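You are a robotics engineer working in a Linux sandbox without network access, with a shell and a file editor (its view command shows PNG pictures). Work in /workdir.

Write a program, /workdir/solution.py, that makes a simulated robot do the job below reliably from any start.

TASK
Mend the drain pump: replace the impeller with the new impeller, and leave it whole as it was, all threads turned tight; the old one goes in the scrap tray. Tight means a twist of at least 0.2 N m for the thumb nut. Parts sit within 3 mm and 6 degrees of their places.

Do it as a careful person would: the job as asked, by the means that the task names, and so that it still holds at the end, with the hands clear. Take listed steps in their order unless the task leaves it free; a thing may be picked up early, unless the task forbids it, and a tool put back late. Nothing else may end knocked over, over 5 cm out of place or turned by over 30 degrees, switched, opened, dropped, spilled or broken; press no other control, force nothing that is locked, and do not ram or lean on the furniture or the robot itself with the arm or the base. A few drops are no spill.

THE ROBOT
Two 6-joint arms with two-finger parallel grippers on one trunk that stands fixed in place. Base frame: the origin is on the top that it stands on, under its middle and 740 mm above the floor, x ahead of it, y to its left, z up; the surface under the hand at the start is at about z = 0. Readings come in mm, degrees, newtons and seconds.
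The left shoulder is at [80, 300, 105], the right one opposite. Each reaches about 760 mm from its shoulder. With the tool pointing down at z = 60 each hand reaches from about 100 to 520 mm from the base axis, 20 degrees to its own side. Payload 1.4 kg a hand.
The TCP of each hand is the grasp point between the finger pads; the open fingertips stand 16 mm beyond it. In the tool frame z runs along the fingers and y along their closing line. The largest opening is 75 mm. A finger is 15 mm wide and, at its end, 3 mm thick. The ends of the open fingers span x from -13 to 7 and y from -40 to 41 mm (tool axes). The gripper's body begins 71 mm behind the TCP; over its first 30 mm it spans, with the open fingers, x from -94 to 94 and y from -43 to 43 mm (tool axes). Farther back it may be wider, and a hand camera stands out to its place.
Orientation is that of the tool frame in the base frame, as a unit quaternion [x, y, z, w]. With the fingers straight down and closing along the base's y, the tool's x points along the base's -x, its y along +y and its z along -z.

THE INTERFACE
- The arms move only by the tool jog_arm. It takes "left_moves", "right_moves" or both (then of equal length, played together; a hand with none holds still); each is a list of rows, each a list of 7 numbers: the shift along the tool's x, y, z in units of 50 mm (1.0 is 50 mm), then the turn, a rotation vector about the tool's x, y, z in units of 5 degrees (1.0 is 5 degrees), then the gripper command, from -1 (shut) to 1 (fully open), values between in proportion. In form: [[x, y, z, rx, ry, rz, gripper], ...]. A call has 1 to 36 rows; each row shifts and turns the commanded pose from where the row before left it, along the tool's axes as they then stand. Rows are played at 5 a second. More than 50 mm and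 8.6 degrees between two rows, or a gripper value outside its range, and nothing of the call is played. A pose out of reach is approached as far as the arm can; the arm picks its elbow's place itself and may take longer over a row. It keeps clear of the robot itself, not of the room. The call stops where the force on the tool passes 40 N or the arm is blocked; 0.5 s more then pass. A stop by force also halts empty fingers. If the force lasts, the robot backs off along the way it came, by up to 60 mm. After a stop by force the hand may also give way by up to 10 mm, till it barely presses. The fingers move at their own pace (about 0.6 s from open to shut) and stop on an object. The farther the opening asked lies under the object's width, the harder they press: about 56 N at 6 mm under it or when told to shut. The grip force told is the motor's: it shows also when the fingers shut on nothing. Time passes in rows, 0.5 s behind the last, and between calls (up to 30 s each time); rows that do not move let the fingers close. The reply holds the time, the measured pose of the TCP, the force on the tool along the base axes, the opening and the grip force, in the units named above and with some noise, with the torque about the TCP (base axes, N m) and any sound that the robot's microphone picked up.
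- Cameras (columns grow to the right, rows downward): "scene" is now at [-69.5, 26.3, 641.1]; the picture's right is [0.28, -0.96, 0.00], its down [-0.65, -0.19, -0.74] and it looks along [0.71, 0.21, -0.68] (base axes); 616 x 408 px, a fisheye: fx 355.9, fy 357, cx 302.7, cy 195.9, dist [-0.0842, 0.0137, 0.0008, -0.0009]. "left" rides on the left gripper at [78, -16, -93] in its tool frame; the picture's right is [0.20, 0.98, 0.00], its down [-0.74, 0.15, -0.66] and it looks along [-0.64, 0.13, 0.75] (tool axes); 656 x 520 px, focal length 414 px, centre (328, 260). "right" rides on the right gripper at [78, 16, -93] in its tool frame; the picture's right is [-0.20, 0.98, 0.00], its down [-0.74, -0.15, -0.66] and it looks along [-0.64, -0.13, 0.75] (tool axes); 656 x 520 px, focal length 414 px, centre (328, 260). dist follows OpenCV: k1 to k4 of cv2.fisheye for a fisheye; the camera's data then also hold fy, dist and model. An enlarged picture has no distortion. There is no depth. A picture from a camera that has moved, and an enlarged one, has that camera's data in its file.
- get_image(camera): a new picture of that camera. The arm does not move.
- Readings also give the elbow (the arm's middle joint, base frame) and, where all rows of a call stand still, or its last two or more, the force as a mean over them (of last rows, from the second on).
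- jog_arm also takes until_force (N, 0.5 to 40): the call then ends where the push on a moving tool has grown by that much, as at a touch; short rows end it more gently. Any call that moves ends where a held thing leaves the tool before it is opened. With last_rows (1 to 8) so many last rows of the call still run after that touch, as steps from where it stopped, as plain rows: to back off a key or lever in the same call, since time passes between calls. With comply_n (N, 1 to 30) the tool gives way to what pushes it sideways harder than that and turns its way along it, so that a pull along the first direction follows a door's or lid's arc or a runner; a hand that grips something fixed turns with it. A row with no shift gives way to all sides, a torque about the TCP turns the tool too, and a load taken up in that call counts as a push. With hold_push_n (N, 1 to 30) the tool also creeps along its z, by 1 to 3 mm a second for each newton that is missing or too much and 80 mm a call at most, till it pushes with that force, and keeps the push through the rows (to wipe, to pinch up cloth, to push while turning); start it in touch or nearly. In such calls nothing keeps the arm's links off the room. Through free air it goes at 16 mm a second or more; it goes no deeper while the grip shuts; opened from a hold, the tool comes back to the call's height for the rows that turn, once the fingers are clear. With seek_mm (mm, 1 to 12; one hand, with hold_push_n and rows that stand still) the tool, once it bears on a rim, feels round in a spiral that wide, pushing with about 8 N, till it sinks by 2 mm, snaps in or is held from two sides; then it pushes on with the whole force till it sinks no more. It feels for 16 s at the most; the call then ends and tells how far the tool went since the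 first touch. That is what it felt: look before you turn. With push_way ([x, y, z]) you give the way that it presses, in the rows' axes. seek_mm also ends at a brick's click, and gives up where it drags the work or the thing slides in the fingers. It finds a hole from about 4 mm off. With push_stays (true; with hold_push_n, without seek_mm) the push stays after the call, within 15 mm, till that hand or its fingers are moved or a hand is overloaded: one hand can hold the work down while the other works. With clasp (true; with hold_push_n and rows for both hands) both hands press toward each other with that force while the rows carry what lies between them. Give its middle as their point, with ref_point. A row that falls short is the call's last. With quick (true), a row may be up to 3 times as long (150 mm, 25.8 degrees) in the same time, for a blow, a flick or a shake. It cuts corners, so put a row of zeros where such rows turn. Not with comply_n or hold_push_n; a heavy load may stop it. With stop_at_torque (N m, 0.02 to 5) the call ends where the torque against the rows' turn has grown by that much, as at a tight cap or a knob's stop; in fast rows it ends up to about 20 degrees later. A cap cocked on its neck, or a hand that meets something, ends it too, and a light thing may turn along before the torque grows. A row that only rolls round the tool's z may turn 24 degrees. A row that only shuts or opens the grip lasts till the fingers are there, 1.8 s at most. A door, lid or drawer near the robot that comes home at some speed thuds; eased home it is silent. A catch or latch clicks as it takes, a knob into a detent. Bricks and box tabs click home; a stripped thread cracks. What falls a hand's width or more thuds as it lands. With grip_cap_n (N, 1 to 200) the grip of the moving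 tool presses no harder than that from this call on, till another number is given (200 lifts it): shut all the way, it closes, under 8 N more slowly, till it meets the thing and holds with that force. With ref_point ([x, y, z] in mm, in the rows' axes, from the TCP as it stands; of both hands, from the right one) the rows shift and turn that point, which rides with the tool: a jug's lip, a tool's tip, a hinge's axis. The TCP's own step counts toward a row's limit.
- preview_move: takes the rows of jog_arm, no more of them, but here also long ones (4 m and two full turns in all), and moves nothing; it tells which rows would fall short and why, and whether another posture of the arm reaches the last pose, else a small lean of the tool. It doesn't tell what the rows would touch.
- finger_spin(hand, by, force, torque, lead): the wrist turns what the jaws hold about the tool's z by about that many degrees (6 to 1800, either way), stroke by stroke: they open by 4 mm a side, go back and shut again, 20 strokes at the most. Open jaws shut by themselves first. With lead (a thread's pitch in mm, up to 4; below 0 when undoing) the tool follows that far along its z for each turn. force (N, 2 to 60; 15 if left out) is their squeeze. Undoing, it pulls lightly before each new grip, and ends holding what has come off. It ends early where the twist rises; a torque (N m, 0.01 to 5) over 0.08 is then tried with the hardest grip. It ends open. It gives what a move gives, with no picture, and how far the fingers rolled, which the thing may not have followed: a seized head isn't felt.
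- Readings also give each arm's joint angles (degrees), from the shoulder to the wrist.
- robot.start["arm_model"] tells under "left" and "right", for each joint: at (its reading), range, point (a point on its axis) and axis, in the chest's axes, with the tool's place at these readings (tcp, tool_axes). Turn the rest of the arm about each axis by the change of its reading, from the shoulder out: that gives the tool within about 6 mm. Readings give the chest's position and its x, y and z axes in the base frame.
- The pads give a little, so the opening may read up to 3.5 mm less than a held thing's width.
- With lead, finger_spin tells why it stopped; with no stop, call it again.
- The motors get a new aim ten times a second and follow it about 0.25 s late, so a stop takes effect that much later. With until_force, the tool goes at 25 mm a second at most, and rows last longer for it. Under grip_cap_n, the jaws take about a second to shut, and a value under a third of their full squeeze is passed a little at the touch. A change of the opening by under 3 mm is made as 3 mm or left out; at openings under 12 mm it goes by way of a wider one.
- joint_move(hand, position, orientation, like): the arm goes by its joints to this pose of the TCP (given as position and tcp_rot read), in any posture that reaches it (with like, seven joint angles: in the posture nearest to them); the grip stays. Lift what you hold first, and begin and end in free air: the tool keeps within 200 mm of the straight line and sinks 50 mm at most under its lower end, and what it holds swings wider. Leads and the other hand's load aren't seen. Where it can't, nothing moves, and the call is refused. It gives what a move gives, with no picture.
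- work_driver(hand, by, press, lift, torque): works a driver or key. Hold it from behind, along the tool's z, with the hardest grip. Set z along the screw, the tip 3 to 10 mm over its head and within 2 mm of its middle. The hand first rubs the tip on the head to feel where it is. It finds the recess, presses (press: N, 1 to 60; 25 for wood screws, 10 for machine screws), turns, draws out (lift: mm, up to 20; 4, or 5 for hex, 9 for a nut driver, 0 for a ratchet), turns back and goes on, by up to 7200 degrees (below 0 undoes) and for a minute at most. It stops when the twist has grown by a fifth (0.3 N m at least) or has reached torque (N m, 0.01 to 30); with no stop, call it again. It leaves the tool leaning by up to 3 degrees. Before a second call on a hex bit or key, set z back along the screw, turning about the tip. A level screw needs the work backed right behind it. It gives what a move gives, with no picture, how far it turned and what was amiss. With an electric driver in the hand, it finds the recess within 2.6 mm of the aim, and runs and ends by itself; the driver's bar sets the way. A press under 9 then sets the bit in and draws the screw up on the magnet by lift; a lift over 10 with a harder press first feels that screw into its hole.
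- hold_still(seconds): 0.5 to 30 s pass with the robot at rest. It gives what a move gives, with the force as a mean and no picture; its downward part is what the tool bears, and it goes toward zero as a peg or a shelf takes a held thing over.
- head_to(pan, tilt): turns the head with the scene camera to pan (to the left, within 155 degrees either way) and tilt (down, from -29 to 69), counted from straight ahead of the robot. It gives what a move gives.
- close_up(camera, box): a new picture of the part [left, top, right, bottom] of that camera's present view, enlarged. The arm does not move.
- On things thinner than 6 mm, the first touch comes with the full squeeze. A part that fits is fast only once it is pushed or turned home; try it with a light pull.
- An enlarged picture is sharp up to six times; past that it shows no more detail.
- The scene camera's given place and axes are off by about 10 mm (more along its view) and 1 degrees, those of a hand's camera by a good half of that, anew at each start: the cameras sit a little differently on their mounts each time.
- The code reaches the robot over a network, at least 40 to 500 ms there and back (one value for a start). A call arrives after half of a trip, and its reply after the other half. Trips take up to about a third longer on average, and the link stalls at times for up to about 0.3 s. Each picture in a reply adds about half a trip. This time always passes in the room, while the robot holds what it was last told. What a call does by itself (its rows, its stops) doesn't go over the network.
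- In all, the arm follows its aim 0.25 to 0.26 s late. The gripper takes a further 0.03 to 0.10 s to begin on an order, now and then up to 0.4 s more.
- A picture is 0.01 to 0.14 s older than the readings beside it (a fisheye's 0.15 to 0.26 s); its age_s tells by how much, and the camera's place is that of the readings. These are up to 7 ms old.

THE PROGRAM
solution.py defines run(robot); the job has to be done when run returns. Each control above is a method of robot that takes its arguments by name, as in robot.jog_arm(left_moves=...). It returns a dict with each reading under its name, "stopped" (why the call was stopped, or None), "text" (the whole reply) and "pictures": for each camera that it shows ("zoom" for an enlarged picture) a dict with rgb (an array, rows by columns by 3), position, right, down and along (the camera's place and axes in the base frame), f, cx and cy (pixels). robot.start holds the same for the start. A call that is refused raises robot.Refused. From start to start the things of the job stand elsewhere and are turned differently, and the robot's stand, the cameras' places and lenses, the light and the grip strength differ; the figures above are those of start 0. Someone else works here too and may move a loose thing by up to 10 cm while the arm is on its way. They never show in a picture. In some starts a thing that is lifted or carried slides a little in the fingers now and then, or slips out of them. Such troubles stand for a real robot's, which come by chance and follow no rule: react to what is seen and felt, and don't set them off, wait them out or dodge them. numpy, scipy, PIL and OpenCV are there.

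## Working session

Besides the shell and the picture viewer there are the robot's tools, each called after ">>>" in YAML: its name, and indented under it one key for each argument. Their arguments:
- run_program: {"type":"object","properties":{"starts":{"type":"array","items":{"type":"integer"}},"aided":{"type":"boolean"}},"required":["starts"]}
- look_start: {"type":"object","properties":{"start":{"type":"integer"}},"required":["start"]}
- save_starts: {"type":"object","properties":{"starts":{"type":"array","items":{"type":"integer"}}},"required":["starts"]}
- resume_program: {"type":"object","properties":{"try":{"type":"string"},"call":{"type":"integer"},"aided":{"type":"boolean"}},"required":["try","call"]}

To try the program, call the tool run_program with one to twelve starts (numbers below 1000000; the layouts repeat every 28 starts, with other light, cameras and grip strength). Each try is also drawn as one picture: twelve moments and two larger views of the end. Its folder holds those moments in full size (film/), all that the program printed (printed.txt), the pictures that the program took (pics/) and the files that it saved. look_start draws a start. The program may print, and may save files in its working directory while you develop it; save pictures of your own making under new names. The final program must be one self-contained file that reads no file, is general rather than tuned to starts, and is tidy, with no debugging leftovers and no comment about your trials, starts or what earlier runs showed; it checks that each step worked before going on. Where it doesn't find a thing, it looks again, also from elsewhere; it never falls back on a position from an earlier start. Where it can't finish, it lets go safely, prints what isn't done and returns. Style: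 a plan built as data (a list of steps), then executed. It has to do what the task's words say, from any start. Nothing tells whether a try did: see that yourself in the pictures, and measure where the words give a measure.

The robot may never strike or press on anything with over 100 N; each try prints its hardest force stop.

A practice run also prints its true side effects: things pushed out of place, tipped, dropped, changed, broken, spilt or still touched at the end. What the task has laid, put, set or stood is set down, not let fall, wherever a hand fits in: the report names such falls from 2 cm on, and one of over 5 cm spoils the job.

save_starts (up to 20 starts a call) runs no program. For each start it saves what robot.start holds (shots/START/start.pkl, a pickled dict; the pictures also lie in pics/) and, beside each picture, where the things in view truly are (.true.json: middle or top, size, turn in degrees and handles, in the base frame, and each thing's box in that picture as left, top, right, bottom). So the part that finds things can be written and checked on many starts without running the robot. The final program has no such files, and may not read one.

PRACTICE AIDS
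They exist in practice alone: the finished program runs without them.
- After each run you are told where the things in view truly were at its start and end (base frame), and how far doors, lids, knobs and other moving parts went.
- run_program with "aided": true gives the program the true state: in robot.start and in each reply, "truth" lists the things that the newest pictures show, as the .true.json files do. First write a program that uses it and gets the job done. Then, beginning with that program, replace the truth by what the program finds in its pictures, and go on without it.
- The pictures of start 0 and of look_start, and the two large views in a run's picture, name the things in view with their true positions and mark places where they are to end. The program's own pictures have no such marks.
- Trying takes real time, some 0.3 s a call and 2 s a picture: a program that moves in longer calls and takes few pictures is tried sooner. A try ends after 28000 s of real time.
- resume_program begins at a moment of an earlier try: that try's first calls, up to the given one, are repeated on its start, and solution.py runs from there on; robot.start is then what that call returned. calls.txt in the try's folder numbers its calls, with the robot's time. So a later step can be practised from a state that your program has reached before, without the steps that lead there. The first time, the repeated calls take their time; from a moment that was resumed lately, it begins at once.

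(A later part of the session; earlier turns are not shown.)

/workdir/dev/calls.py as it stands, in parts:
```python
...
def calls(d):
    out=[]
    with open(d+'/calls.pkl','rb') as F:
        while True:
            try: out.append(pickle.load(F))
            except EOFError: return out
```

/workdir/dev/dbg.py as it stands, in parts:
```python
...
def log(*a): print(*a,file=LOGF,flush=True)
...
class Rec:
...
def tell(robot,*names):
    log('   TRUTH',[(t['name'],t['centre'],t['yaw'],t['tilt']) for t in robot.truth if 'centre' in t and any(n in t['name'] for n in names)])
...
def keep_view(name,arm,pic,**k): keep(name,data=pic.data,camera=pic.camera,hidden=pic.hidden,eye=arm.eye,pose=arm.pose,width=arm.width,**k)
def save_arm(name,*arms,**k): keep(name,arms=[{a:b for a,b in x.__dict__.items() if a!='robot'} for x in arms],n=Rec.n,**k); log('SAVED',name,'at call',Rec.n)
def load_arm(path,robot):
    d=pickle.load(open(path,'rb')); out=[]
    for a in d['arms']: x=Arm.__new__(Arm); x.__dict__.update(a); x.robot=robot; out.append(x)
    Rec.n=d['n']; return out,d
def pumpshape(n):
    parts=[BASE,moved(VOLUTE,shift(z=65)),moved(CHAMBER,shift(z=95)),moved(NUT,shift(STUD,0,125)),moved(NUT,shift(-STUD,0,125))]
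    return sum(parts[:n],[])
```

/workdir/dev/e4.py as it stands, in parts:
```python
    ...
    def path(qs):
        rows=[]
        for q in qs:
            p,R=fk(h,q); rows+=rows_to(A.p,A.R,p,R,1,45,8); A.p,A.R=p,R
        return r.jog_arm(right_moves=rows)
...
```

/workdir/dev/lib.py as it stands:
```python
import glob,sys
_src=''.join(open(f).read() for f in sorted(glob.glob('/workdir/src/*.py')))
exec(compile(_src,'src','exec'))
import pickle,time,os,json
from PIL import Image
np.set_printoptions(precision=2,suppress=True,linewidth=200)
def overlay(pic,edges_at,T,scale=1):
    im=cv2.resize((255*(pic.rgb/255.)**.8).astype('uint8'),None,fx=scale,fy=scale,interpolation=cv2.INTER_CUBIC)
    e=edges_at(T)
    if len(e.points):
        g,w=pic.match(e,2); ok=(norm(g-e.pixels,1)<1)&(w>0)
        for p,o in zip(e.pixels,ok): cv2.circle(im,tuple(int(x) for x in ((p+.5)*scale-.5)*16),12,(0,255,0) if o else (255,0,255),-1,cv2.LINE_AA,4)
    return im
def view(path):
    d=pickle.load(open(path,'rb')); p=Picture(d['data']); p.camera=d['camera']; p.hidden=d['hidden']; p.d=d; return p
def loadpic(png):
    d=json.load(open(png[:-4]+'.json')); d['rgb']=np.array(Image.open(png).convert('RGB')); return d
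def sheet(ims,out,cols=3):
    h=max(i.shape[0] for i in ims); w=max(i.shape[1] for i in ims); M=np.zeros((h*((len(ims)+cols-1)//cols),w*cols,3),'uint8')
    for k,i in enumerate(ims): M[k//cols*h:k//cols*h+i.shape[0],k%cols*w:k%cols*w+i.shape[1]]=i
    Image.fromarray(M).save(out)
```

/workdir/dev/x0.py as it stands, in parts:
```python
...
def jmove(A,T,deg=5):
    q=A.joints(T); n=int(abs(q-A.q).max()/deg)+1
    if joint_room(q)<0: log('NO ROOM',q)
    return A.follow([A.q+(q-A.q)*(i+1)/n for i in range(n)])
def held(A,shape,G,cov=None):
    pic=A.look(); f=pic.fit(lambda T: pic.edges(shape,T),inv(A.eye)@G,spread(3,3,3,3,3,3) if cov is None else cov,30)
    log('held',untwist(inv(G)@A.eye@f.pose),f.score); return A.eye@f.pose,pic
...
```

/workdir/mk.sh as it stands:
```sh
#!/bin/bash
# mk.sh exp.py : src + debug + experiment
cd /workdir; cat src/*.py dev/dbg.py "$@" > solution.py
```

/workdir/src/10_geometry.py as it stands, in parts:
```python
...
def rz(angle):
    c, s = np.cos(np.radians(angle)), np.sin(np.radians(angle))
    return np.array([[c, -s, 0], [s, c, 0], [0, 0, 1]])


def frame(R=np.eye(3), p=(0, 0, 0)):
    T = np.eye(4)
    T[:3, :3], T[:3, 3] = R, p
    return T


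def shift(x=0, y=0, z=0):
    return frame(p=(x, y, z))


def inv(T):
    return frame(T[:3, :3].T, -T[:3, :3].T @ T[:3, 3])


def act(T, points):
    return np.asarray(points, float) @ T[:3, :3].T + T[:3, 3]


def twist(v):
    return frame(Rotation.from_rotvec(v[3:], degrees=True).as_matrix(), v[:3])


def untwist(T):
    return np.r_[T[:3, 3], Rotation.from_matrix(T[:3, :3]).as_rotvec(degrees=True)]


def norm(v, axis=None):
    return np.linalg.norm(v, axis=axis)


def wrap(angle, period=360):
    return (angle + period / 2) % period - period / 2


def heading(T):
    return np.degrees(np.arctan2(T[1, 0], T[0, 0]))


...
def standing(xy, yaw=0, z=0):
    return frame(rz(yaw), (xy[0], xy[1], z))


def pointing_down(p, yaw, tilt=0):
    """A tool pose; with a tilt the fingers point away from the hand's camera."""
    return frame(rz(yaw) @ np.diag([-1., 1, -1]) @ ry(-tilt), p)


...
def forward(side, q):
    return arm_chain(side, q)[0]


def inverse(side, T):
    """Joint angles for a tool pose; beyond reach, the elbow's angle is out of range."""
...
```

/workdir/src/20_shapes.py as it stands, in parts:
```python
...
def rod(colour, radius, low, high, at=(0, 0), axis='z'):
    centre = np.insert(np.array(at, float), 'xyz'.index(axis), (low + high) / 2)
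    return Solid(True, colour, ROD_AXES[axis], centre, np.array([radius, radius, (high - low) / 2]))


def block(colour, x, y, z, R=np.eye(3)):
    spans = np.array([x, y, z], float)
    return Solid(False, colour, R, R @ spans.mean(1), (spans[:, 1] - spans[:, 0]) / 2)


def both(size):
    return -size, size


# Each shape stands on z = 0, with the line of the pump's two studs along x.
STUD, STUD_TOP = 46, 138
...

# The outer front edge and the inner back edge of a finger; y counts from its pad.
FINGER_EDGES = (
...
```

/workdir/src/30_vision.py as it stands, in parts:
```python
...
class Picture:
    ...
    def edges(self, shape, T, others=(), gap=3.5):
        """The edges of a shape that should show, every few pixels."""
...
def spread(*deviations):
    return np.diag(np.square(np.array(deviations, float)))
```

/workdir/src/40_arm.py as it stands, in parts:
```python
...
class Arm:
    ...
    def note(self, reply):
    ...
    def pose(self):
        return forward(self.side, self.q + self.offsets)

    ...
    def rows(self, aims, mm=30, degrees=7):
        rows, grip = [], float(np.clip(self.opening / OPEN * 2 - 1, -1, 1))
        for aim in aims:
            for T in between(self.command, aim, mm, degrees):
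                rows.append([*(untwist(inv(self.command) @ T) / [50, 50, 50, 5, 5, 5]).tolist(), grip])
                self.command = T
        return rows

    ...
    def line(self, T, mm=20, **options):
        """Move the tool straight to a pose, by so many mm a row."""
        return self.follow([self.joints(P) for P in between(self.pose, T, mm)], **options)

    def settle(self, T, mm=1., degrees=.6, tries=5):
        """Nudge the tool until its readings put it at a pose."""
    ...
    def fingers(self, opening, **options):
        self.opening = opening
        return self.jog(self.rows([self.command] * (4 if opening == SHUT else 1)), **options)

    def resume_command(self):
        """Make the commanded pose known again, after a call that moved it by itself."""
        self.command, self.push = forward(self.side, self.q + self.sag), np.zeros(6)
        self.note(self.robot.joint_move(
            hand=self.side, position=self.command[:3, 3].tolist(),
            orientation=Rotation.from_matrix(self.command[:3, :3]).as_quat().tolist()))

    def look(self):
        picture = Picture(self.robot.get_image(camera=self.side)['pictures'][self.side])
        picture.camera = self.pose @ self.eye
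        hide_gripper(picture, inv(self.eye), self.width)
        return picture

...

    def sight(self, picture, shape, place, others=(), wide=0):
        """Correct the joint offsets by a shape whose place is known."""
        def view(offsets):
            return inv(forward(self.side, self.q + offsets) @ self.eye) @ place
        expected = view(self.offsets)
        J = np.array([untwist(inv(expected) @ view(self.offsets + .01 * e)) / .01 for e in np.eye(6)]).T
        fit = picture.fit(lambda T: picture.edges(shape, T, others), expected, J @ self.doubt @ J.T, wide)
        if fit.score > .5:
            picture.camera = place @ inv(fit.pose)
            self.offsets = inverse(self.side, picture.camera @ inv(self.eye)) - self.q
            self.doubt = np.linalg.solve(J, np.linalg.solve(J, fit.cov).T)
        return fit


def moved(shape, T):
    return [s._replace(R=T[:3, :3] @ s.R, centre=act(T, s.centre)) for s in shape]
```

View /tmp/m.png

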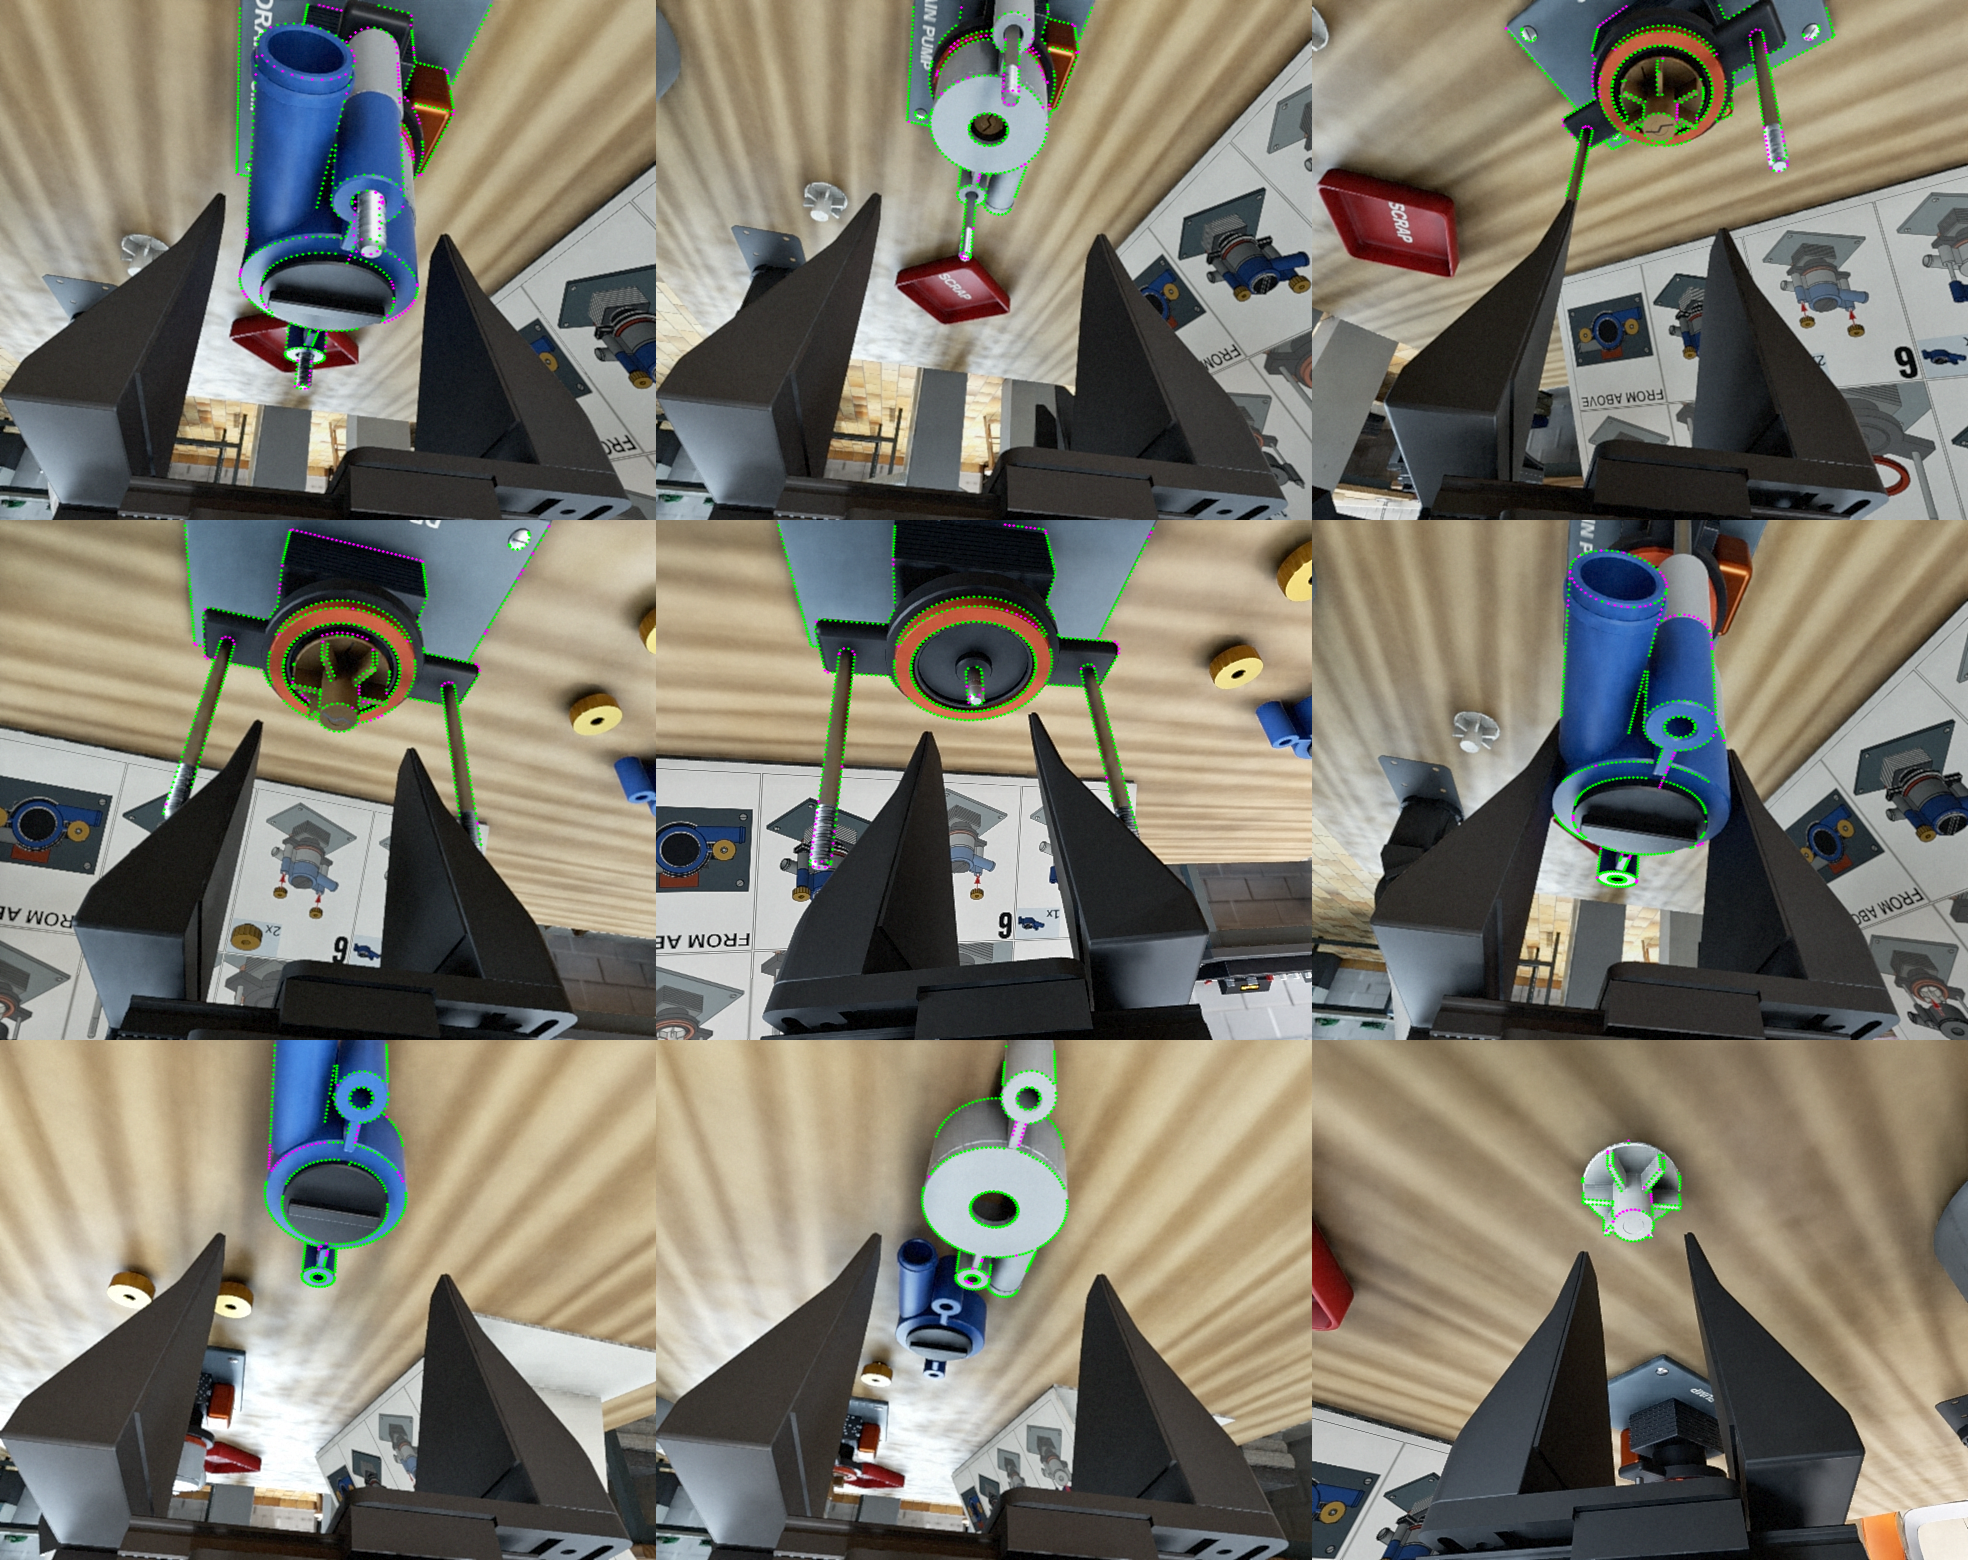

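```bash
cd /workdir && python - <<'EOF'
import re
s=open('src/20_shapes.py').read()
a=s.index('# Each shape stands'); b=s.index('# The outer front edge')
s=s[:a]+'''def hole(radius, z, at=(0, 0)):
    return rod('black', radius, z, z + .05, at)


def impeller(colour):
    vanes = [block(colour, both(18.5), both(1), (0, 12), rz(angle)) for angle in (0, 60, 120)]
    return [rod(colour, 19.1, 0, 1.8), rod(colour, 7.3, 0, 24), *vanes]


# Each shape stands on z = 0, with the line of the pump's two studs along x.
STUD, STUD_TOP, SHAFT_TOP = 46, 138, 79
BASE = [
    block('slate', both(75), both(49.9), (0, 4.5)),
    block('black', both(29.9), both(22.1), (4.5, 33)),
    block('copper', both(18), (22, 42.8), (8.7, 39.6)),
    rod('black', 17, 33, 52.5),
    rod('black', 32.9, 52.5, 59.1),
    block('black', both(55.2), both(10.1), (53.6, 58.7)),
    rod('red', 29.1, 59.1, 64.1),
    hole(23.2, 64.1),
    rod('steel', 2.9, 64.1, 77.3),
    *[rod('steel', 4, 4.5, 6.2, (x, y)) for x in both(65.5) for y in both(40.2)],
    *[rod('steel', 2.6, 58.7, 137.1, (x, 0)) for x in both(STUD)]]
VOLUTE = [
    rod('grey', 27.9, 0, 30),
    block('grey', both(40), both(1.5), (0, 30)),
    rod('grey', 9.3, 0, 65.7, (18.5, 13.6), 'x'),
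    *[rod('grey', 8, 0, 30, (x, 0)) for x in both(STUD)],
    *[hole(3.4, 30, (x, 0)) for x in both(STUD)],
    hole(9.2, 30)]
CHAMBER = [
    rod('blue', 27.6, 0, 26.1),
    block('blue', both(40), both(1.5), (0, 28.7)),
    rod('blue', 9.4, -67.5, 0, (-18.2, 14.2), 'x'),
    rod('black', 20.4, 26.1, 29.9),
    block('black', both(2.8), both(17.8), (29.9, 33.4)),
    *[rod('blue', 8, 0, 29.9, (x, 0)) for x in both(STUD)],
    *[hole(3.4, 29.9, (x, 0)) for x in both(STUD)]]
NUT = [rod('brass', 12.7, 5.4, 15), rod('brass', 7.1, 0, 5.4), hole(3, 15)]

'''+s[b:]
open('src/20_shapes.py','w').write(s)
EOF
cat > dev/stiff.py <<'EOF'
exec(open('/workdir/dev/lib.py').read()); sys.path.insert(0,'/workdir/dev'); from calls import calls
def jac(side,q):
    T=forward(side,q); J=np.zeros((6,6))
    for i in range(6):
        v=untwist(inv(T)@forward(side,q+.01*np.eye(6)[i]))/.01; J[:3,i]=T[:3,:3]@v[:3]/1000*180/np.pi; J[3:,i]=T[:3,:3]@v[3:]
    return J
D=[]
for run in ('011','012','013','014'):
    cmd={}
    for n,name,k,e in calls(f'/workdir/runs/{run}_start0'):
        if name=='joint_move': cmd[k['hand']]=frame(Rotation.from_quat(k['orientation']).as_matrix(),k['position']); side=k['hand']
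        elif name=='jog_arm':
            side='left' if 'left_moves' in k else 'right'
            if side in cmd:
                for r in k[side+'_moves']: cmd[side]=cmd[side]@twist(np.array(r[:6])*[50,50,50,5,5,5])
            if e['stopped']: cmd.pop(side,None)
        else: continue
        if side in cmd:
            q=inverse(side,frame(Rotation.from_quat(e[side+'_tcp_rot']).as_matrix(),e[side+'_position'])); qc=inverse(side,cmd[side])
            tau=jac(side,q).T@np.r_[e[side+'_force'],e[side+'_moment']]
            D.append(np.r_[n,qc-q,tau])
D=np.array(D); 
for j in range(6):
    x=D[:,1+j]; y=D[:,7+j]; k=-(x@y)/(x@x); print(j,'K Nm/deg %.3f  Nm/rad %.1f'%(k,k*57.3),'resid',np.std(y+k*x).round(3),'range',x.min().round(2),x.max().round(2),np.corrcoef(x,y)[0,1].round(2))
print(D[(D[:,0]>283)&(D[:,0]<294)])
EOF
python dev/stiff.py
```

```text
0 K Nm/deg 0.280  Nm/rad 16.1 resid 0.218 range -0.87 0.84 -0.35
1 K Nm/deg 0.027  Nm/rad 1.5 resid 1.028 range -1.17 1.29 -0.02
2 K Nm/deg 1.952  Nm/rad 111.8 resid 1.053 range -2.15 1.32 -0.81
3 K Nm/deg -0.445  Nm/rad -25.5 resid 1.021 range -1.23 2.37 0.29
4 K Nm/deg 0.044  Nm/rad 2.5 resid 0.135 range -0.98 0.95 -0.15
5 K Nm/deg 0.073  Nm/rad 4.2 resid 0.129 range -0.81 0.96 -0.21
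[[284.     0.14   0.89  -0.51  -0.91   0.8    0.05  -0.05   0.32   2.01   1.61  -0.03  -0.06]
 [285.     0.27   1.18  -0.42  -1.23   0.95   0.32  -0.09   0.11   2.02   1.75  -0.01  -0.13]
 [287.    -0.     1.27  -0.53  -1.14   0.21   0.08  -0.05  -0.06   1.37   1.25  -0.05  -0.03]
 [289.     0.13  -0.28  -1.26   1.5    0.09   0.01   0.47   3.17   3.23   1.09  -0.24   0.04]
 [290.     0.16  -0.35  -2.15   2.37   0.22  -0.    -0.06   3.86   4.97   2.09  -0.07  -0.09]
 [291.     0.12  -1.17  -2.05   2.29   0.1   -0.14   0.03   4.04   4.13   1.13  -0.07   0.03]
 [292.     0.2   -0.55  -0.84   0.73   0.15  -0.15  -0.24   0.69  -0.06  -0.53   0.09  -0.01]
 [293.     0.03  -0.5    0.08  -0.09   0.17  -0.27  -0.17   0.59   1.18   0.71   0.03  -0.08]]
```

```bash
cd /workdir && cat >> dev/stiff.py <<'EOF'
E=[]
for run in ('011','012','013','014'):
    cmd={}
    for n,name,k,e in calls(f'/workdir/runs/{run}_start0'):
        if name=='joint_move': cmd[k['hand']]=frame(Rotation.from_quat(k['orientation']).as_matrix(),k['position']); side=k['hand']
        elif name=='jog_arm':
            side='left' if 'left_moves' in k else 'right'
            if side in cmd:
                for r in k[side+'_moves']: cmd[side]=cmd[side]@twist(np.array(r[:6])*[50,50,50,5,5,5])
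            if e['stopped']: cmd.pop(side,None)
        else: continue
        if side in cmd:
            q=inverse(side,frame(Rotation.from_quat(e[side+'_tcp_rot']).as_matrix(),e[side+'_position'])); qc=inverse(side,cmd[side])
            E.append((n,jac(side,q),np.radians(qc-q),np.r_[e[side+'_force'],e[side+'_moment']]))
for L in (1e3,3,1,.5,.3,.2,.1,.05,.02,.001):
    A=[];b=[]
    for n,J,dq,w in E:
        S=np.diag([1,1,1,L,L,L]); M=S@np.linalg.inv(S@J@J.T@S+1e-4*np.eye(6)*(1 if L<100 else 0))@S@J
        A.append(-(M*dq)[:3]); b.append(w[:3])
    A=np.vstack(A); b=np.concatenate(b); K=np.linalg.lstsq(A,b,rcond=None)[0]; print(L,K,np.std(b-A@K),np.std(b))
EOF
python dev/stiff.py | tail -10
```

```text
1000.0 [ 13.53  45.47  38.36  15.47  23.8  -10.77] 2.0209020048362984 3.3419901789718818
3 [ 13.6   45.77  38.7   15.52  23.86 -10.78] 2.019129617089679 3.3419901789718818
1 [ 13.6   45.78  38.71  15.52  23.88 -10.78] 2.019047279729308 3.3419901789718818
0.5 [ 13.61  45.83  38.77  15.53  23.96 -10.78] 2.0187704773537023 3.3419901789718818
0.3 [ 13.62  45.95  38.9   15.56  24.15 -10.78] 2.0181210027391083 3.3419901789718818
0.2 [ 13.65  46.17  39.15  15.62  24.53 -10.79] 2.0168790801185423 3.3419901789718818
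0.1 [ 13.79  47.32  40.5   15.92  26.63 -10.81] 2.0107462477651143 3.3419901789718818
0.05 [ 14.3   51.15  45.69  16.92  36.11 -10.7 ] 1.993963421668372 3.3419901789718818
0.02 [15.66 60.2  73.78 21.01 64.56 -1.04] 1.9973257976031709 3.3419901789718818
0.001 [  21.55   48.26  193.45   35.73  -12.96 -115.78] 2.1225141202874602 3.3419901789718818
```

```bash
cd /workdir && python - <<'EOF'
s=open('src/40_arm.py').read()
a=s.index('    def sight('); b=s.index('def moved(')
s=s[:a]+'''    def sight(self, picture, shape, place, others=(), wide=0, slack=np.zeros((6, 6))):
        """Correct the joint offsets by a shape, and its place as far as slack allows. Returns the fit and the place."""
        def view(offsets):
            return inv(forward(self.side, self.q + offsets) @ self.eye) @ place
        expected = view(self.offsets)
        J = np.array([untwist(inv(expected) @ view(self.offsets + .01 * e)) / .01 for e in np.eye(6)]).T
        prior = J @ self.doubt @ J.T + slack
        fit = picture.fit(lambda T: picture.edges(shape, T, others), expected, prior, wide)
        if fit.score > .5:
            place = place @ twist(slack @ np.linalg.solve(prior, untwist(inv(expected) @ fit.pose)))
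            picture.camera = place @ inv(fit.pose)
            self.offsets = inverse(self.side, picture.camera @ inv(self.eye)) - self.q
            gain = np.linalg.solve(prior, J @ self.doubt).T
            self.doubt = self.doubt - gain @ (prior - fit.cov) @ gain.T
        return fit, place


'''+s[b:]
open('src/40_arm.py','w').write(s)
EOF
cat >> dev/x0.py <<'EOF'
def tips(p,yaw,tilt): return shift(z=9*np.sin(np.radians(tilt))+1)@pointing_down(p,yaw,tilt)@shift(2.5,0,-17)
def pick(A,shape,place,zt,yaw,tilt,w,grip=0,yaws=(0,)):
    A.opening=w
    for h,sl,wide in ((45,10,50),(14,3,0)):
        T=tips(act(place,(0,0,zt)),yaw,tilt); A.line(shift(z=h)@T,15); pic=A.look()
        if len(yaws)>1:
            E=inv(pic.camera)@place; a=max(yaws,key=lambda a: pic.fit(lambda T: pic.edges(shape,T),E@frame(rz(a)),spread(6,6,5,2,2,8),wide).score); place=place@frame(rz(a)); yaws=(0,)
        f,place=A.sight(pic,shape,place,wide=wide,slack=spread(sl,sl,0,0,0,sl/2)); log('place',place[:3,3],heading(place))
    T=tips(act(place,(0,0,zt)),yaw,tilt); A.line(T,6); A.sight(A.look(),shape,place); A.settle(T,1.2,1,2); log('miss',untwist(inv(T)@A.pose))
    G=inv(A.pose)@place; A.fingers(grip); A.line(shift(z=40)@A.pose,10); G,_=held(A,shape,G,spread(3,3,3,1.5,1.5,3)); return G
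def gauge(A,S,W,shape,G,seat,free):
    pic=A.look(); A.sight(pic,S,W,[(shape,inv(A.eye)@G)],wide=0)
    f=pic.fit(lambda T: pic.edges(shape,T),inv(A.eye)@G,spread(.7,.7,.7,.5,.5,.5 if not free else .01)); G=A.eye@f.pose
    e=untwist(inv(seat)@A.pose@G); log('GAUGE',e); return G,e
def mate(A,S,W,shape,G,seat,entry,free=False):
    for h in (14,7,3):
        A.line(shift(z=entry+h)@seat@inv(G),6); G,e=gauge(A,S,W,shape,G,seat,free)
    for k in range(3):
        if norm(e[:2])<.7 and abs(e[5])<.7: break
        A.settle(shift(z=entry+2)@seat@inv(G),.5,.5,1); G,e=gauge(A,S,W,shape,G,seat,free)
    return G
EOF
cat > dev/e12.py <<'EOF'
def run(robot):
    r=Rec(robot); (A,B),d=load_arm('/workdir/runs/014_start0/bare.pkl',r); W=standing((250,50),-90); S=pumpshape(1); I=impeller('white')
    B.line(shift(z=30)@B.pose); G=pick(B,I,standing((130,-131),-40),13.5,60,10,34,0,(0,20,40))
    a=heading(B.pose@G); seat=W@shift(z=64); seat=min((seat@frame(rz(k*60)) for k in range(6)),key=lambda s: abs(wrap(heading(s)-a+20)))
    B.line(shift(z=100)@B.pose); jmove(B,shift(-60,-60,70)@seat@inv(G)); B.line(shift(z=50)@seat@inv(G),25); B.sight(B.look(),S,W,[(I,inv(B.eye)@G)],wide=40)
    G=mate(B,S,W,I,G,seat,15); tell(r,'new imp'); save_arm('hover',A,B,G=G,seat=seat)
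    o=B.line(shift(z=-5)@seat@inv(G),2.5,until_force=6); G,e=gauge(B,S,W,I,G,seat,False); tell(r,'new imp')
    for n in (10,20,30):
        B.note(r.jog_arm(right_moves=B.rows([B.command]*8),hold_push_n=n,push_way=(B.pose[:3,:3].T@[0,0,-1]).tolist())); G,e=gauge(B,S,W,I,G,seat,False); tell(r,'new imp')
    save_arm('pushed',A,B,G=G,seat=seat)
EOF
./mk.sh dev/x0.py dev/e12.py
```

```text
(no output)
```

>>> resume_program:
  try: "runs/014_start0"
  call: 332
  aided: true

```text
start 0: the program ran to its end; ended at 594 s after 28 calls; force stops 0; side effects: dp impeller is still touched; picture: runs/015_start0/film.png
truly, at the start (base frame, mm): pump volute middle [250.0, 44.0, 80.0], turned -90.0 degrees; lint chamber middle [250.0, 57.0, 112.0], turned -90.0 degrees; new impeller middle [130.0, -131.0, 12.0], turned -48.0 degrees; thumb nut middle [250.0, 96.0, 132.0], turned -90.0 degrees; thumb nut middle [250.0, 4.0, 132.0], turned -90.0 degrees; scrap top [269.0, -249.0, 4.0], turned -51.0 degrees; scrap tray middle [269.0, -249.0, 11.0], turned -51.0 degrees; pump leaflet middle [521.0, 12.0, 133.0], turned -94.0 degrees
truly, at the end (base frame, mm): seal ring middle [250.0, 50.0, 63.0], turned -89.0 degrees; pump volute middle [339.0, 437.0, 15.0], turned -90.0 degrees; lint chamber middle [331.0, 330.0, 17.0], turned -88.0 degrees; new impeller middle [250.0, 50.0, 76.0], turned -89.0 degrees; thumb nut middle [228.0, 206.0, 8.0], turned -112.0 degrees; thumb nut middle [289.0, 213.0, 8.0], turned -46.0 degrees; impeller middle [267.0, -243.0, 16.0], turned -139.0 degrees; scrap top [269.0, -249.0, 4.0], turned -51.0 degrees; pump leaflet middle [521.0, 12.0, 133.0], turned -94.0 degrees; scrap tray middle [269.0, -249.0,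 11.0], turned -51.0 degrees
```

```bash
cd /workdir; cat runs/015_start0/log.txt | grep -v get_image | cut -c1-330
```

```text
#333 t560.6 jog_ar r n2 [127.3, -132.9, 84.8] F [-0.3, -0.4, -2.7] [0.08, 0.0, 0.01] w 31.8 0.1 
#334 t562.1 jog_ar r n1 [125.5, -130.7, 76.5] F [2.6, 0.8, 1.7] [0.0, 0.04, 0.06] w 34.8 0.0 
   fit 335.1 <lambda> score 0.91 n 175 moved [ 1.65  0.27  0.24 -0.09 -0.   -7.86] sd [0.14 0.69 0.93 0.78 0.65 0.51] 0.3s
   fit 335.2 <lambda> score 0.46 n 157 moved [ 1.49 -0.64  0.81  0.03 -0.07 -3.97] sd [0.5  1.07 1.47 1.08 0.89 1.88] 0.1s
   fit 335.3 <lambda> score 0.65 n 158 moved [ 1.09 -1.15  0.75  0.03  0.16  5.02] sd [0.73 0.67 1.27 0.77 0.79 0.93] 0.1s
   fit 335.4 sight score 0.91 n 175 moved [ 1.65  0.29  0.23 -0.04  0.01 -7.8 ] sd [0.13 0.68 0.93 0.71 0.59 0.51] 0.1s
place [ 130.71 -131.28    0.  ] -46.83976040559302
#336 t564.5 jog_ar r n3 [127.9, -135.1, 44.5] F [-0.3, 1.3, 2.2] [-0.11, 0.01, -0.06] w 34.8 0.0 
   fit 337.1 sight score 0.72 n 219 moved [ 0.18  0.28 -0.66 -0.2  -0.09 -0.4 ] sd [0.13 0.55 0.59 0.52 0.41 0.5 ] 0.0s
place [ 130.89 -130.93    0.  ] -47.00156143118409
#338 t566.5 jog_ar r n3 [125.9, -134.1, 30.3] F [1.6, 1.1, 2.8] [-0.09, 0.04, 0.04] w 34.8 0.1 
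   fit 339.1 sight score 0.75 n 222 moved [-0.94  0.53 -0.49 -0.11 -0.    0.21] sd [0.13 0.48 0.49 0.44 0.37 0.45] 0.0s
miss [ 0.02  1.01  0.34  0.08 -0.15 -0.01]
#340 t568.6 jog_ar r n4 [126.6, -134.1, 30.0] F [0.7, 0.3, 4.0] [-0.07, -0.06, -0.01] w 13.7 56.0 
#341 t570.2 jog_ar r n4 [126.1, -135.3, 67.3] F [0.5, -0.3, -2.9] [0.08, -0.06, 0.02] w 13.7 56.1 
   fit 342.1 held score 0.75 n 160 moved [-0.25 -0.51 -0.22 -0.34 -0.52  3.54] sd [0.15 0.49 0.6  1.13 0.79 0.65] 0.2s
held [-0.25 -0.51 -0.22 -0.34 -0.52  3.54] 0.7545541289448738
#343 t572.6 jog_ar r n5 [125.9, -134.1, 165.5] F [-1.7, -3.1, -4.8] [0.1, -0.05, -0.05] w 13.7 56.0 
#344 t575.2 jog_ar r n9 [187.7, -8.2, 162.7] F [-2.9, -6.3, -6.0] [0.06, -0.01, 0.05] w 13.7 55.6 
#345 t576.8 jog_ar r n4 [247.9, 50.3, 140.8] F [-5.4, -8.3, -5.8] [0.11, -0.07, -0.09] w 13.7 56.3 
   fit 346.1 sight score 0.90 n 572 moved [ 3.   -0.86  4.39  0.25  0.07  0.99] sd [0.09 0.22 0.22 0.13 0.07 0.14] 0.7s
#347 t579.3 jog_ar r n3 [246.3, 49.1, 120.2] F [2.4, 7.3, 2.6] [-0.06, 0.02, -0.06] w 13.7 56.1 
   fit 348.1 sight score 0.84 n 581 moved [-1.44 -0.72  0.16  0.01  0.15  0.04] sd [0.08 0.23 0.17 0.15 0.07 0.15] 0.2s
   fit 348.2 gauge score 0.76 n 160 moved [ 0.01 -0.09 -0.11 -0.01 -0.08  0.11] sd [0.13 0.34 0.41 0.48 0.44 0.41] 0.0s
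GAUGE [-0.06  0.5  25.06 -0.2  -0.85 -0.29]
#349 t581.0 jog_ar r n1 [245.6, 49.4, 113.8] F [3.0, 6.0, 2.0] [-0.12, -0.02, -0.06] w 13.7 56.4 
   fit 350.1 sight score 0.83 n 603 moved [0.02 0.04 0.18 0.04 0.01 0.13] sd [0.07 0.22 0.16 0.14 0.06 0.14] 0.2s
   fit 350.2 gauge score 0.75 n 161 moved [ 0.02 -0.06  0.06 -0.01 -0.04  0.05] sd [0.12 0.34 0.39 0.48 0.43 0.4 ] 0.0s
GAUGE [-0.66 -0.27 18.52 -0.3  -0.46 -0.11]
#351 t582.6 jog_ar r n1 [246.0, 49.0, 110.0] F [3.5, 5.1, 2.1] [-0.06, 0.06, -0.02] w 13.7 56.1 
   fit 352.1 sight score 0.82 n 616 moved [ 0.17  0.42  0.26  0.07  0.03 -0.02] sd [0.07 0.2  0.16 0.13 0.05 0.13] 0.2s
   fit 352.2 gauge score 0.76 n 160 moved [-0.   -0.06  0.06 -0.02 -0.05  0.05] sd [0.12 0.35 0.4  0.47 0.43 0.4 ] 0.0s
GAUGE [-0.51 -0.1  14.55 -0.15 -0.52  0.08]
   TRUTH [('new impeller', [249.0, 51.0, 92.0], -89.0, 0)]
SAVED hover at call 352
#353 t584.8 jog_ar r n8 [246.6, 48.6, 100.7] F [1.1, 1.5, 0.2] [0.0, -0.01, -0.01] w 13.7 56.2 {'until_force': 6} stopped in row 4 (right hand): the force on the tool changed by as much as was asked; the commanded pose now lies on the row's line, as far along as the tool got
   fit 354.1 sight score 0.81 n 661 moved [-0.34 -0.07  0.01  0.05 -0.02  0.04] sd [0.06 0.19 0.13 0.12 0.05 0.13] 0.2s
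   fit 354.2 gauge score 0.74 n 160 moved [ 0.05  0.03 -0.02 -0.01 -0.04  0.04] sd [0.13 0.36 0.42 0.47 0.44 0.4 ] 0.0s
GAUGE [ 0.39  0.76  5.24 -0.08 -0.75  0.06]
   TRUTH [('new impeller', [249.0, 50.0, 83.0], -89.0, 0)]
#355 t587.8 jog_ar r n8 [246.7, 49.1, 94.3] F [2.7, 6.4, 9.3] [-0.18, 0.04, 0.01] w 13.7 55.8 {'hold_push_n': 10, 'push_way': [0.18169750599783827, 0.0034355876080503175, 0.9833484697969244]}
   fit 356.1 sight score 0.79 n 696 moved [-0.52  0.01 -1.07 -0.02  0.   -0.1 ] sd [0.06 0.19 0.12 0.12 0.05 0.12] 0.2s
   fit 356.2 gauge score 0.69 n 163 moved [ 0.06  0.15 -0.07  0.01 -0.05 -0.01] sd [0.12 0.36 0.41 0.47 0.43 0.4 ] 0.0s
GAUGE [-0.1   1.31 -0.08  0.53  0.19  0.1 ]
   TRUTH [('new impeller', [250.0, 50.0, 77.0], -89.0, 1)]
#357 t590.8 jog_ar r n8 [245.6, 48.8, 91.8] F [1.4, 2.8, 16.9] [-0.55, 0.12, -0.04] w 13.7 55.7 {'hold_push_n': 20, 'push_way': [0.19558741942951186, -0.011046709004508992, 0.980624052112263]} heard: snap
   fit 358.1 sight score 0.81 n 704 moved [-0.54 -0.85 -1.27 -0.04 -0.16  0.13] sd [0.06 0.19 0.11 0.12 0.05 0.13] 0.2s
   fit 358.2 gauge score 0.69 n 162 moved [ 0.08  0.15 -0.07 -0.01 -0.1   0.03] sd [0.13 0.36 0.41 0.48 0.44 0.4 ] 0.0s
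GAUGE [ 0.06  1.74 -1.26  1.56  1.85  0.12]
   TRUTH [('new impeller', [250.0, 50.0, 76.0], -89.0, 3)]
#359 t593.7 jog_ar r n8 [244.5, 47.5, 89.5] F [0.2, 0.7, 26.5] [-1.11, 0.17, -0.12] w 13.9 56.2 {'hold_push_n': 30, 'push_way': [0.21958617972832836, -0.03682922230046624, 0.9748976962005095]}
   fit 360.1 sight score 0.80 n 701 moved [ 1.31 -1.11 -2.41 -0.24 -0.35 -0.04] sd [0.06 0.19 0.11 0.12 0.05 0.13] 0.2s
   fit 360.2 gauge score 0.65 n 160 moved [ 0.28  0.03 -0.01  0.   -0.05 -0.1 ] sd [0.13 0.37 0.45 0.49 0.47 0.42] 0.0s
GAUGE [-0.07  1.98 -1.05  2.58  3.5   0.16]
   TRUTH [('new impeller', [250.0, 50.0, 76.0], -89.0, 3)]
SAVED pushed at call 360
```

```bash
cd /workdir
sed -i 's/rod(colour, 19.1, 0, 1.8), rod(colour, 7.3, 0, 24)/rod(colour, 18.9, 0, 1.8), rod(colour, 7.2, 0, 23.8)/' src/20_shapes.py
cat > dev/e13.py <<'EOF'
def run(robot):
    r=Rec(robot); (A,B),d=load_arm('/workdir/runs/015_start0/pushed.pkl',r); W=standing((250,50),-90); I=impeller('white')
    B.note(r.jog_arm(right_moves=B.rows([B.command]*2))); B.command=forward('right',B.q); B.fingers(34); pic=B.look(); keep_view('i0',B,pic); tell(r,'new imp')
    B.line(shift(z=20)@B.pose,10); pic=B.look(); B.sight(pic,pumpshape(1),W,wide=30); keep_view('i1',B,pic); B.line(shift(z=60)@B.pose,20); B.resume_command(); jmove(B,pointing_down((200,-300,190),0,15))
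    S=pumpshape(1)+moved(I,shift(z=64))
    for shape,z0,zt,spot,yaw,n in ((VOLUTE,65,7,(339,443),-90,'vol'),(CHAMBER,95,6,(331,324),-88,'cha')):
        place=standing(spot,yaw); A.opening=75; jmove(A,shift(z=120)@tips(act(place,(0,0,zt)),yaw,15))
        G=pick(A,shape,place,zt,yaw,15,75,45); seat=W@shift(z=z0)
        A.line(shift(z=70)@A.pose,25); jmove(A,shift(0,130,160-z0)@seat@inv(G)); A.line(shift(z=160-z0)@seat@inv(G),25); A.sight(A.look(),S,W,[(shape,inv(A.eye)@G)],wide=40)
        G=mate(A,S,W,shape,G,seat,138-z0); tell(r,'vol','lint'); save_arm('hover'+n,A,B,G=G,seat=seat)
        o=A.line(shift(z=138-z0-14)@seat@inv(G),2.5,until_force=6); G,e=gauge(A,S,W,shape,G,seat,False); tell(r,'vol','lint')
        if e[2]>138-z0-4: log('STUCK'); return
        o=A.line(shift(z=-8)@seat@inv(G),4,until_force=8); G,e=gauge(A,S,W,shape,G,seat,False); tell(r,'vol','lint','seal')
        A.fingers(75); S=S+moved(shape,shift(z=z0)); pic=A.look(); A.sight(pic,S,W); keep_view(n+'0',A,pic); A.line(shift(z=160-z0-zt)@A.pose,15); A.resume_command(); pic=A.look(); A.sight(pic,S,W); keep_view(n+'1',A,pic); tell(r,'vol','lint','seal')
        jmove(A,pointing_down((250,220,190),-90,15)); save_arm(n,A,B)
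EOF
./mk.sh dev/x0.py dev/e13.py
```

```text
(no output)
```

>>> resume_program:
  try: "runs/015_start0"
  call: 360
  aided: true

```text
start 0: the program ran to its end; ended at 644 s after 38 calls; force stops 0; side effects: dp volute is still touched; picture: runs/016_start0/film.png
truly, at the start (base frame, mm): pump volute middle [250.0, 44.0, 80.0], turned -90.0 degrees; lint chamber middle [250.0, 57.0, 112.0], turned -90.0 degrees; new impeller middle [130.0, -131.0, 12.0], turned -48.0 degrees; thumb nut middle [250.0, 96.0, 132.0], turned -90.0 degrees; thumb nut middle [250.0, 4.0, 132.0], turned -90.0 degrees; scrap top [269.0, -249.0, 4.0], turned -51.0 degrees; scrap tray middle [269.0, -249.0, 11.0], turned -51.0 degrees; pump leaflet middle [521.0, 12.0, 133.0], turned -94.0 degrees
truly, at the end (base frame, mm): seal ring middle [250.0, 50.0, 63.0], turned -89.0 degrees; pump volute middle [268.0, 53.0, 159.0], turned -87.0 degrees; lint chamber middle [331.0, 330.0, 17.0], turned -88.0 degrees; new impeller middle [250.0, 50.0, 76.0], turned -88.0 degrees; thumb nut middle [228.0, 206.0, 8.0], turned -112.0 degrees; thumb nut middle [289.0, 213.0, 8.0], turned -46.0 degrees; impeller middle [267.0, -243.0, 16.0], turned -139.0 degrees; scrap top [269.0, -249.0, 4.0], turned -51.0 degrees; scrap tray middle [269.0, -249.0, 11.0], turned -51.0 degrees; pump leaflet middle [521.0, 12.0, 133.0], turned -94.0 degrees
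```

```bash
cd /workdir; cat runs/016_start0/log.txt | grep -v get_image | grep -v '  fit' | cut -c1-210
```

```text
#361 t595.3 jog_ar r n2 [244.3, 47.6, 89.3] F [-0.1, 0.1, 26.7] [-0.77, 0.02, -0.11] w 13.9 55.8 
#362 t596.5 jog_ar r n1 [244.0, 55.8, 90.7] F [-0.7, -1.8, 27.1] [-0.48, -0.05, -0.1] w 34.0 0.4 
   TRUTH [('new impeller', [250.0, 50.0, 76.0], -88.0, 2)]
#364 t598.3 jog_ar r n3 [244.6, 56.5, 92.7] F [-5.5, -7.0, 13.6] [-0.22, -0.18, -0.13] w 34.0 0.4 
#366 t600.7 jog_ar r n3 [245.2, 57.5, 94.1] F [-4.8, -7.5, -3.3] [0.07, -0.06, -0.05] w 34.0 0.3 
#367 t601.8 joint_ r n0 [245.1, 57.4, 94.4] F [0.7, -0.3, -1.3] [0.06, -0.04, -0.01] w 33.9 0.5 
#368 t605.1 jog_ar r n13 [197.7, -299.4, 188.8] F [1.3, 0.1, 2.6] [-0.02, -0.08, 0.04] w 33.9 0.1 
#369 t610.7 jog_ar l n24 [350.4, 451.7, 147.0] F [-5.6, -4.0, -4.2] [0.03, -0.04, 0.06] w 75.0 0.1 
#370 t612.6 jog_ar l n6 [348.4, 450.8, 72.2] F [-0.8, -1.9, 1.1] [0.02, 0.08, 0.01] w 75.0 0.1 
place [332.84 448.79   0.  ] -89.55276682022694
#372 t614.7 jog_ar l n3 [338.4, 457.2, 41.5] F [0.2, -0.3, 3.1] [-0.03, 0.11, 0.02] w 75.0 0.1 
place [332.82 448.93   0.  ] -89.51613914374911
#374 t616.7 jog_ar l n4 [338.4, 457.4, 25.7] F [-2.3, -2.4, 0.8] [-0.03, 0.04, 0.04] w 75.0 0.1 
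#376 t618.1 jog_ar l n1 [338.6, 455.8, 25.2] F [1.5, 1.0, 2.0] [-0.04, 0.07, 0.0] w 75.0 0.1  left hand out of reach, approached as far as the arm can: row 1 (row 1: joint 6 at its end (1 is at the shoulder); s
#377 t619.1 jog_ar l n1 [335.9, 453.4, 22.6] F [-0.9, 1.4, -1.0] [0.04, 0.01, 0.0] w 75.0 0.0 
miss [-0.45  0.2   1.45  0.22  0.23 -0.83]
#378 t620.5 jog_ar l n1 [336.2, 453.5, 22.5] F [0.5, 0.6, 1.1] [-0.03, 0.05, 0.05] w 55.0 55.6 
#379 t622.1 jog_ar l n4 [342.5, 457.1, 59.0] F [-0.6, 0.3, -3.5] [0.04, -0.1, 0.0] w 55.0 55.8 
held [ 1.89  0.07  0.56 -0.25  0.07 -0.1 ] 0.831655105185218
#381 t624.2 jog_ar l n3 [349.6, 461.3, 127.0] F [-3.0, -1.4, -2.7] [0.02, -0.14, -0.01] w 55.0 55.6 
#382 t627.4 jog_ar l n12 [268.6, 181.1, 175.6] F [5.4, 0.2, 2.6] [0.07, 0.1, -0.08] w 55.0 55.3 
#383 t629.3 jog_ar l n6 [269.7, 51.9, 174.4] F [0.0, 2.5, -1.6] [-0.02, 0.08, -0.1] w 55.0 55.7 
#385 t632.2 jog_ar l n4 [268.0, 50.0, 169.3] F [1.1, 0.5, -1.2] [0.09, -0.01, -0.03] w 55.0 55.7 
GAUGE [-1.56 22.   79.02 -0.21  1.2   2.07]
#387 t634.4 jog_ar l n4 [267.7, 49.4, 161.3] F [1.1, 0.5, -0.3] [0.07, 0.05, -0.07] w 55.0 55.6 
GAUGE [-0.61 21.68 71.18 -0.27  1.19  2.1 ]
#389 t636.7 jog_ar l n4 [267.8, 49.1, 156.8] F [4.0, -2.5, -0.4] [0.03, -0.03, -0.12] w 55.0 56.1 
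GAUGE [-0.38 21.9  66.61 -0.2   1.11  2.27]
#391 t638.3 jog_ar l n1 [254.2, 53.0, 162.5] F [5.4, -4.0, 4.1] [0.07, 0.1, 0.05] w 55.0 55.8 
GAUGE [-4.41  9.47 72.19  1.18  0.59  0.84]
#393 t640.0 jog_ar l n1 [247.3, 43.9, 169.2] F [-2.0, 3.7, -4.9] [-0.03, -0.16, 0.02] w 55.0 56.2 
GAUGE [ 5.56  1.82 78.75  0.77 -0.9  -0.49]
#395 t641.7 jog_ar l n1 [261.4, 57.8, 170.4] F [-3.2, 1.3, -4.7] [-0.1, -0.06, 0.03] w 55.0 55.8 
GAUGE [-7.22 14.5  80.46  0.75 -0.47  2.79]
   TRUTH [('pump volute', [264.0, 51.0, 161.0], -87.0, 1), ('lint chamber', [331.0, 330.0, 17.0], -88.0, 0)]
SAVED hovervol at call 396
#397 t643.9 jog_ar l n11 [265.2, 59.5, 168.4] F [1.4, -1.1, 1.7] [-0.02, 0.03, -0.03] w 55.0 55.8 {'until_force': 6} stopped in row 1 (left hand): the force on the tool changed by as much as was asked; the comm
GAUGE [-9.2  18.63 78.43  0.52 -0.14  3.28]
   TRUTH [('pump volute', [268.0, 53.0, 159.0], -87.0, 1), ('lint chamber', [331.0, 330.0, 17.0], -88.0, 0)]
STUCK
```

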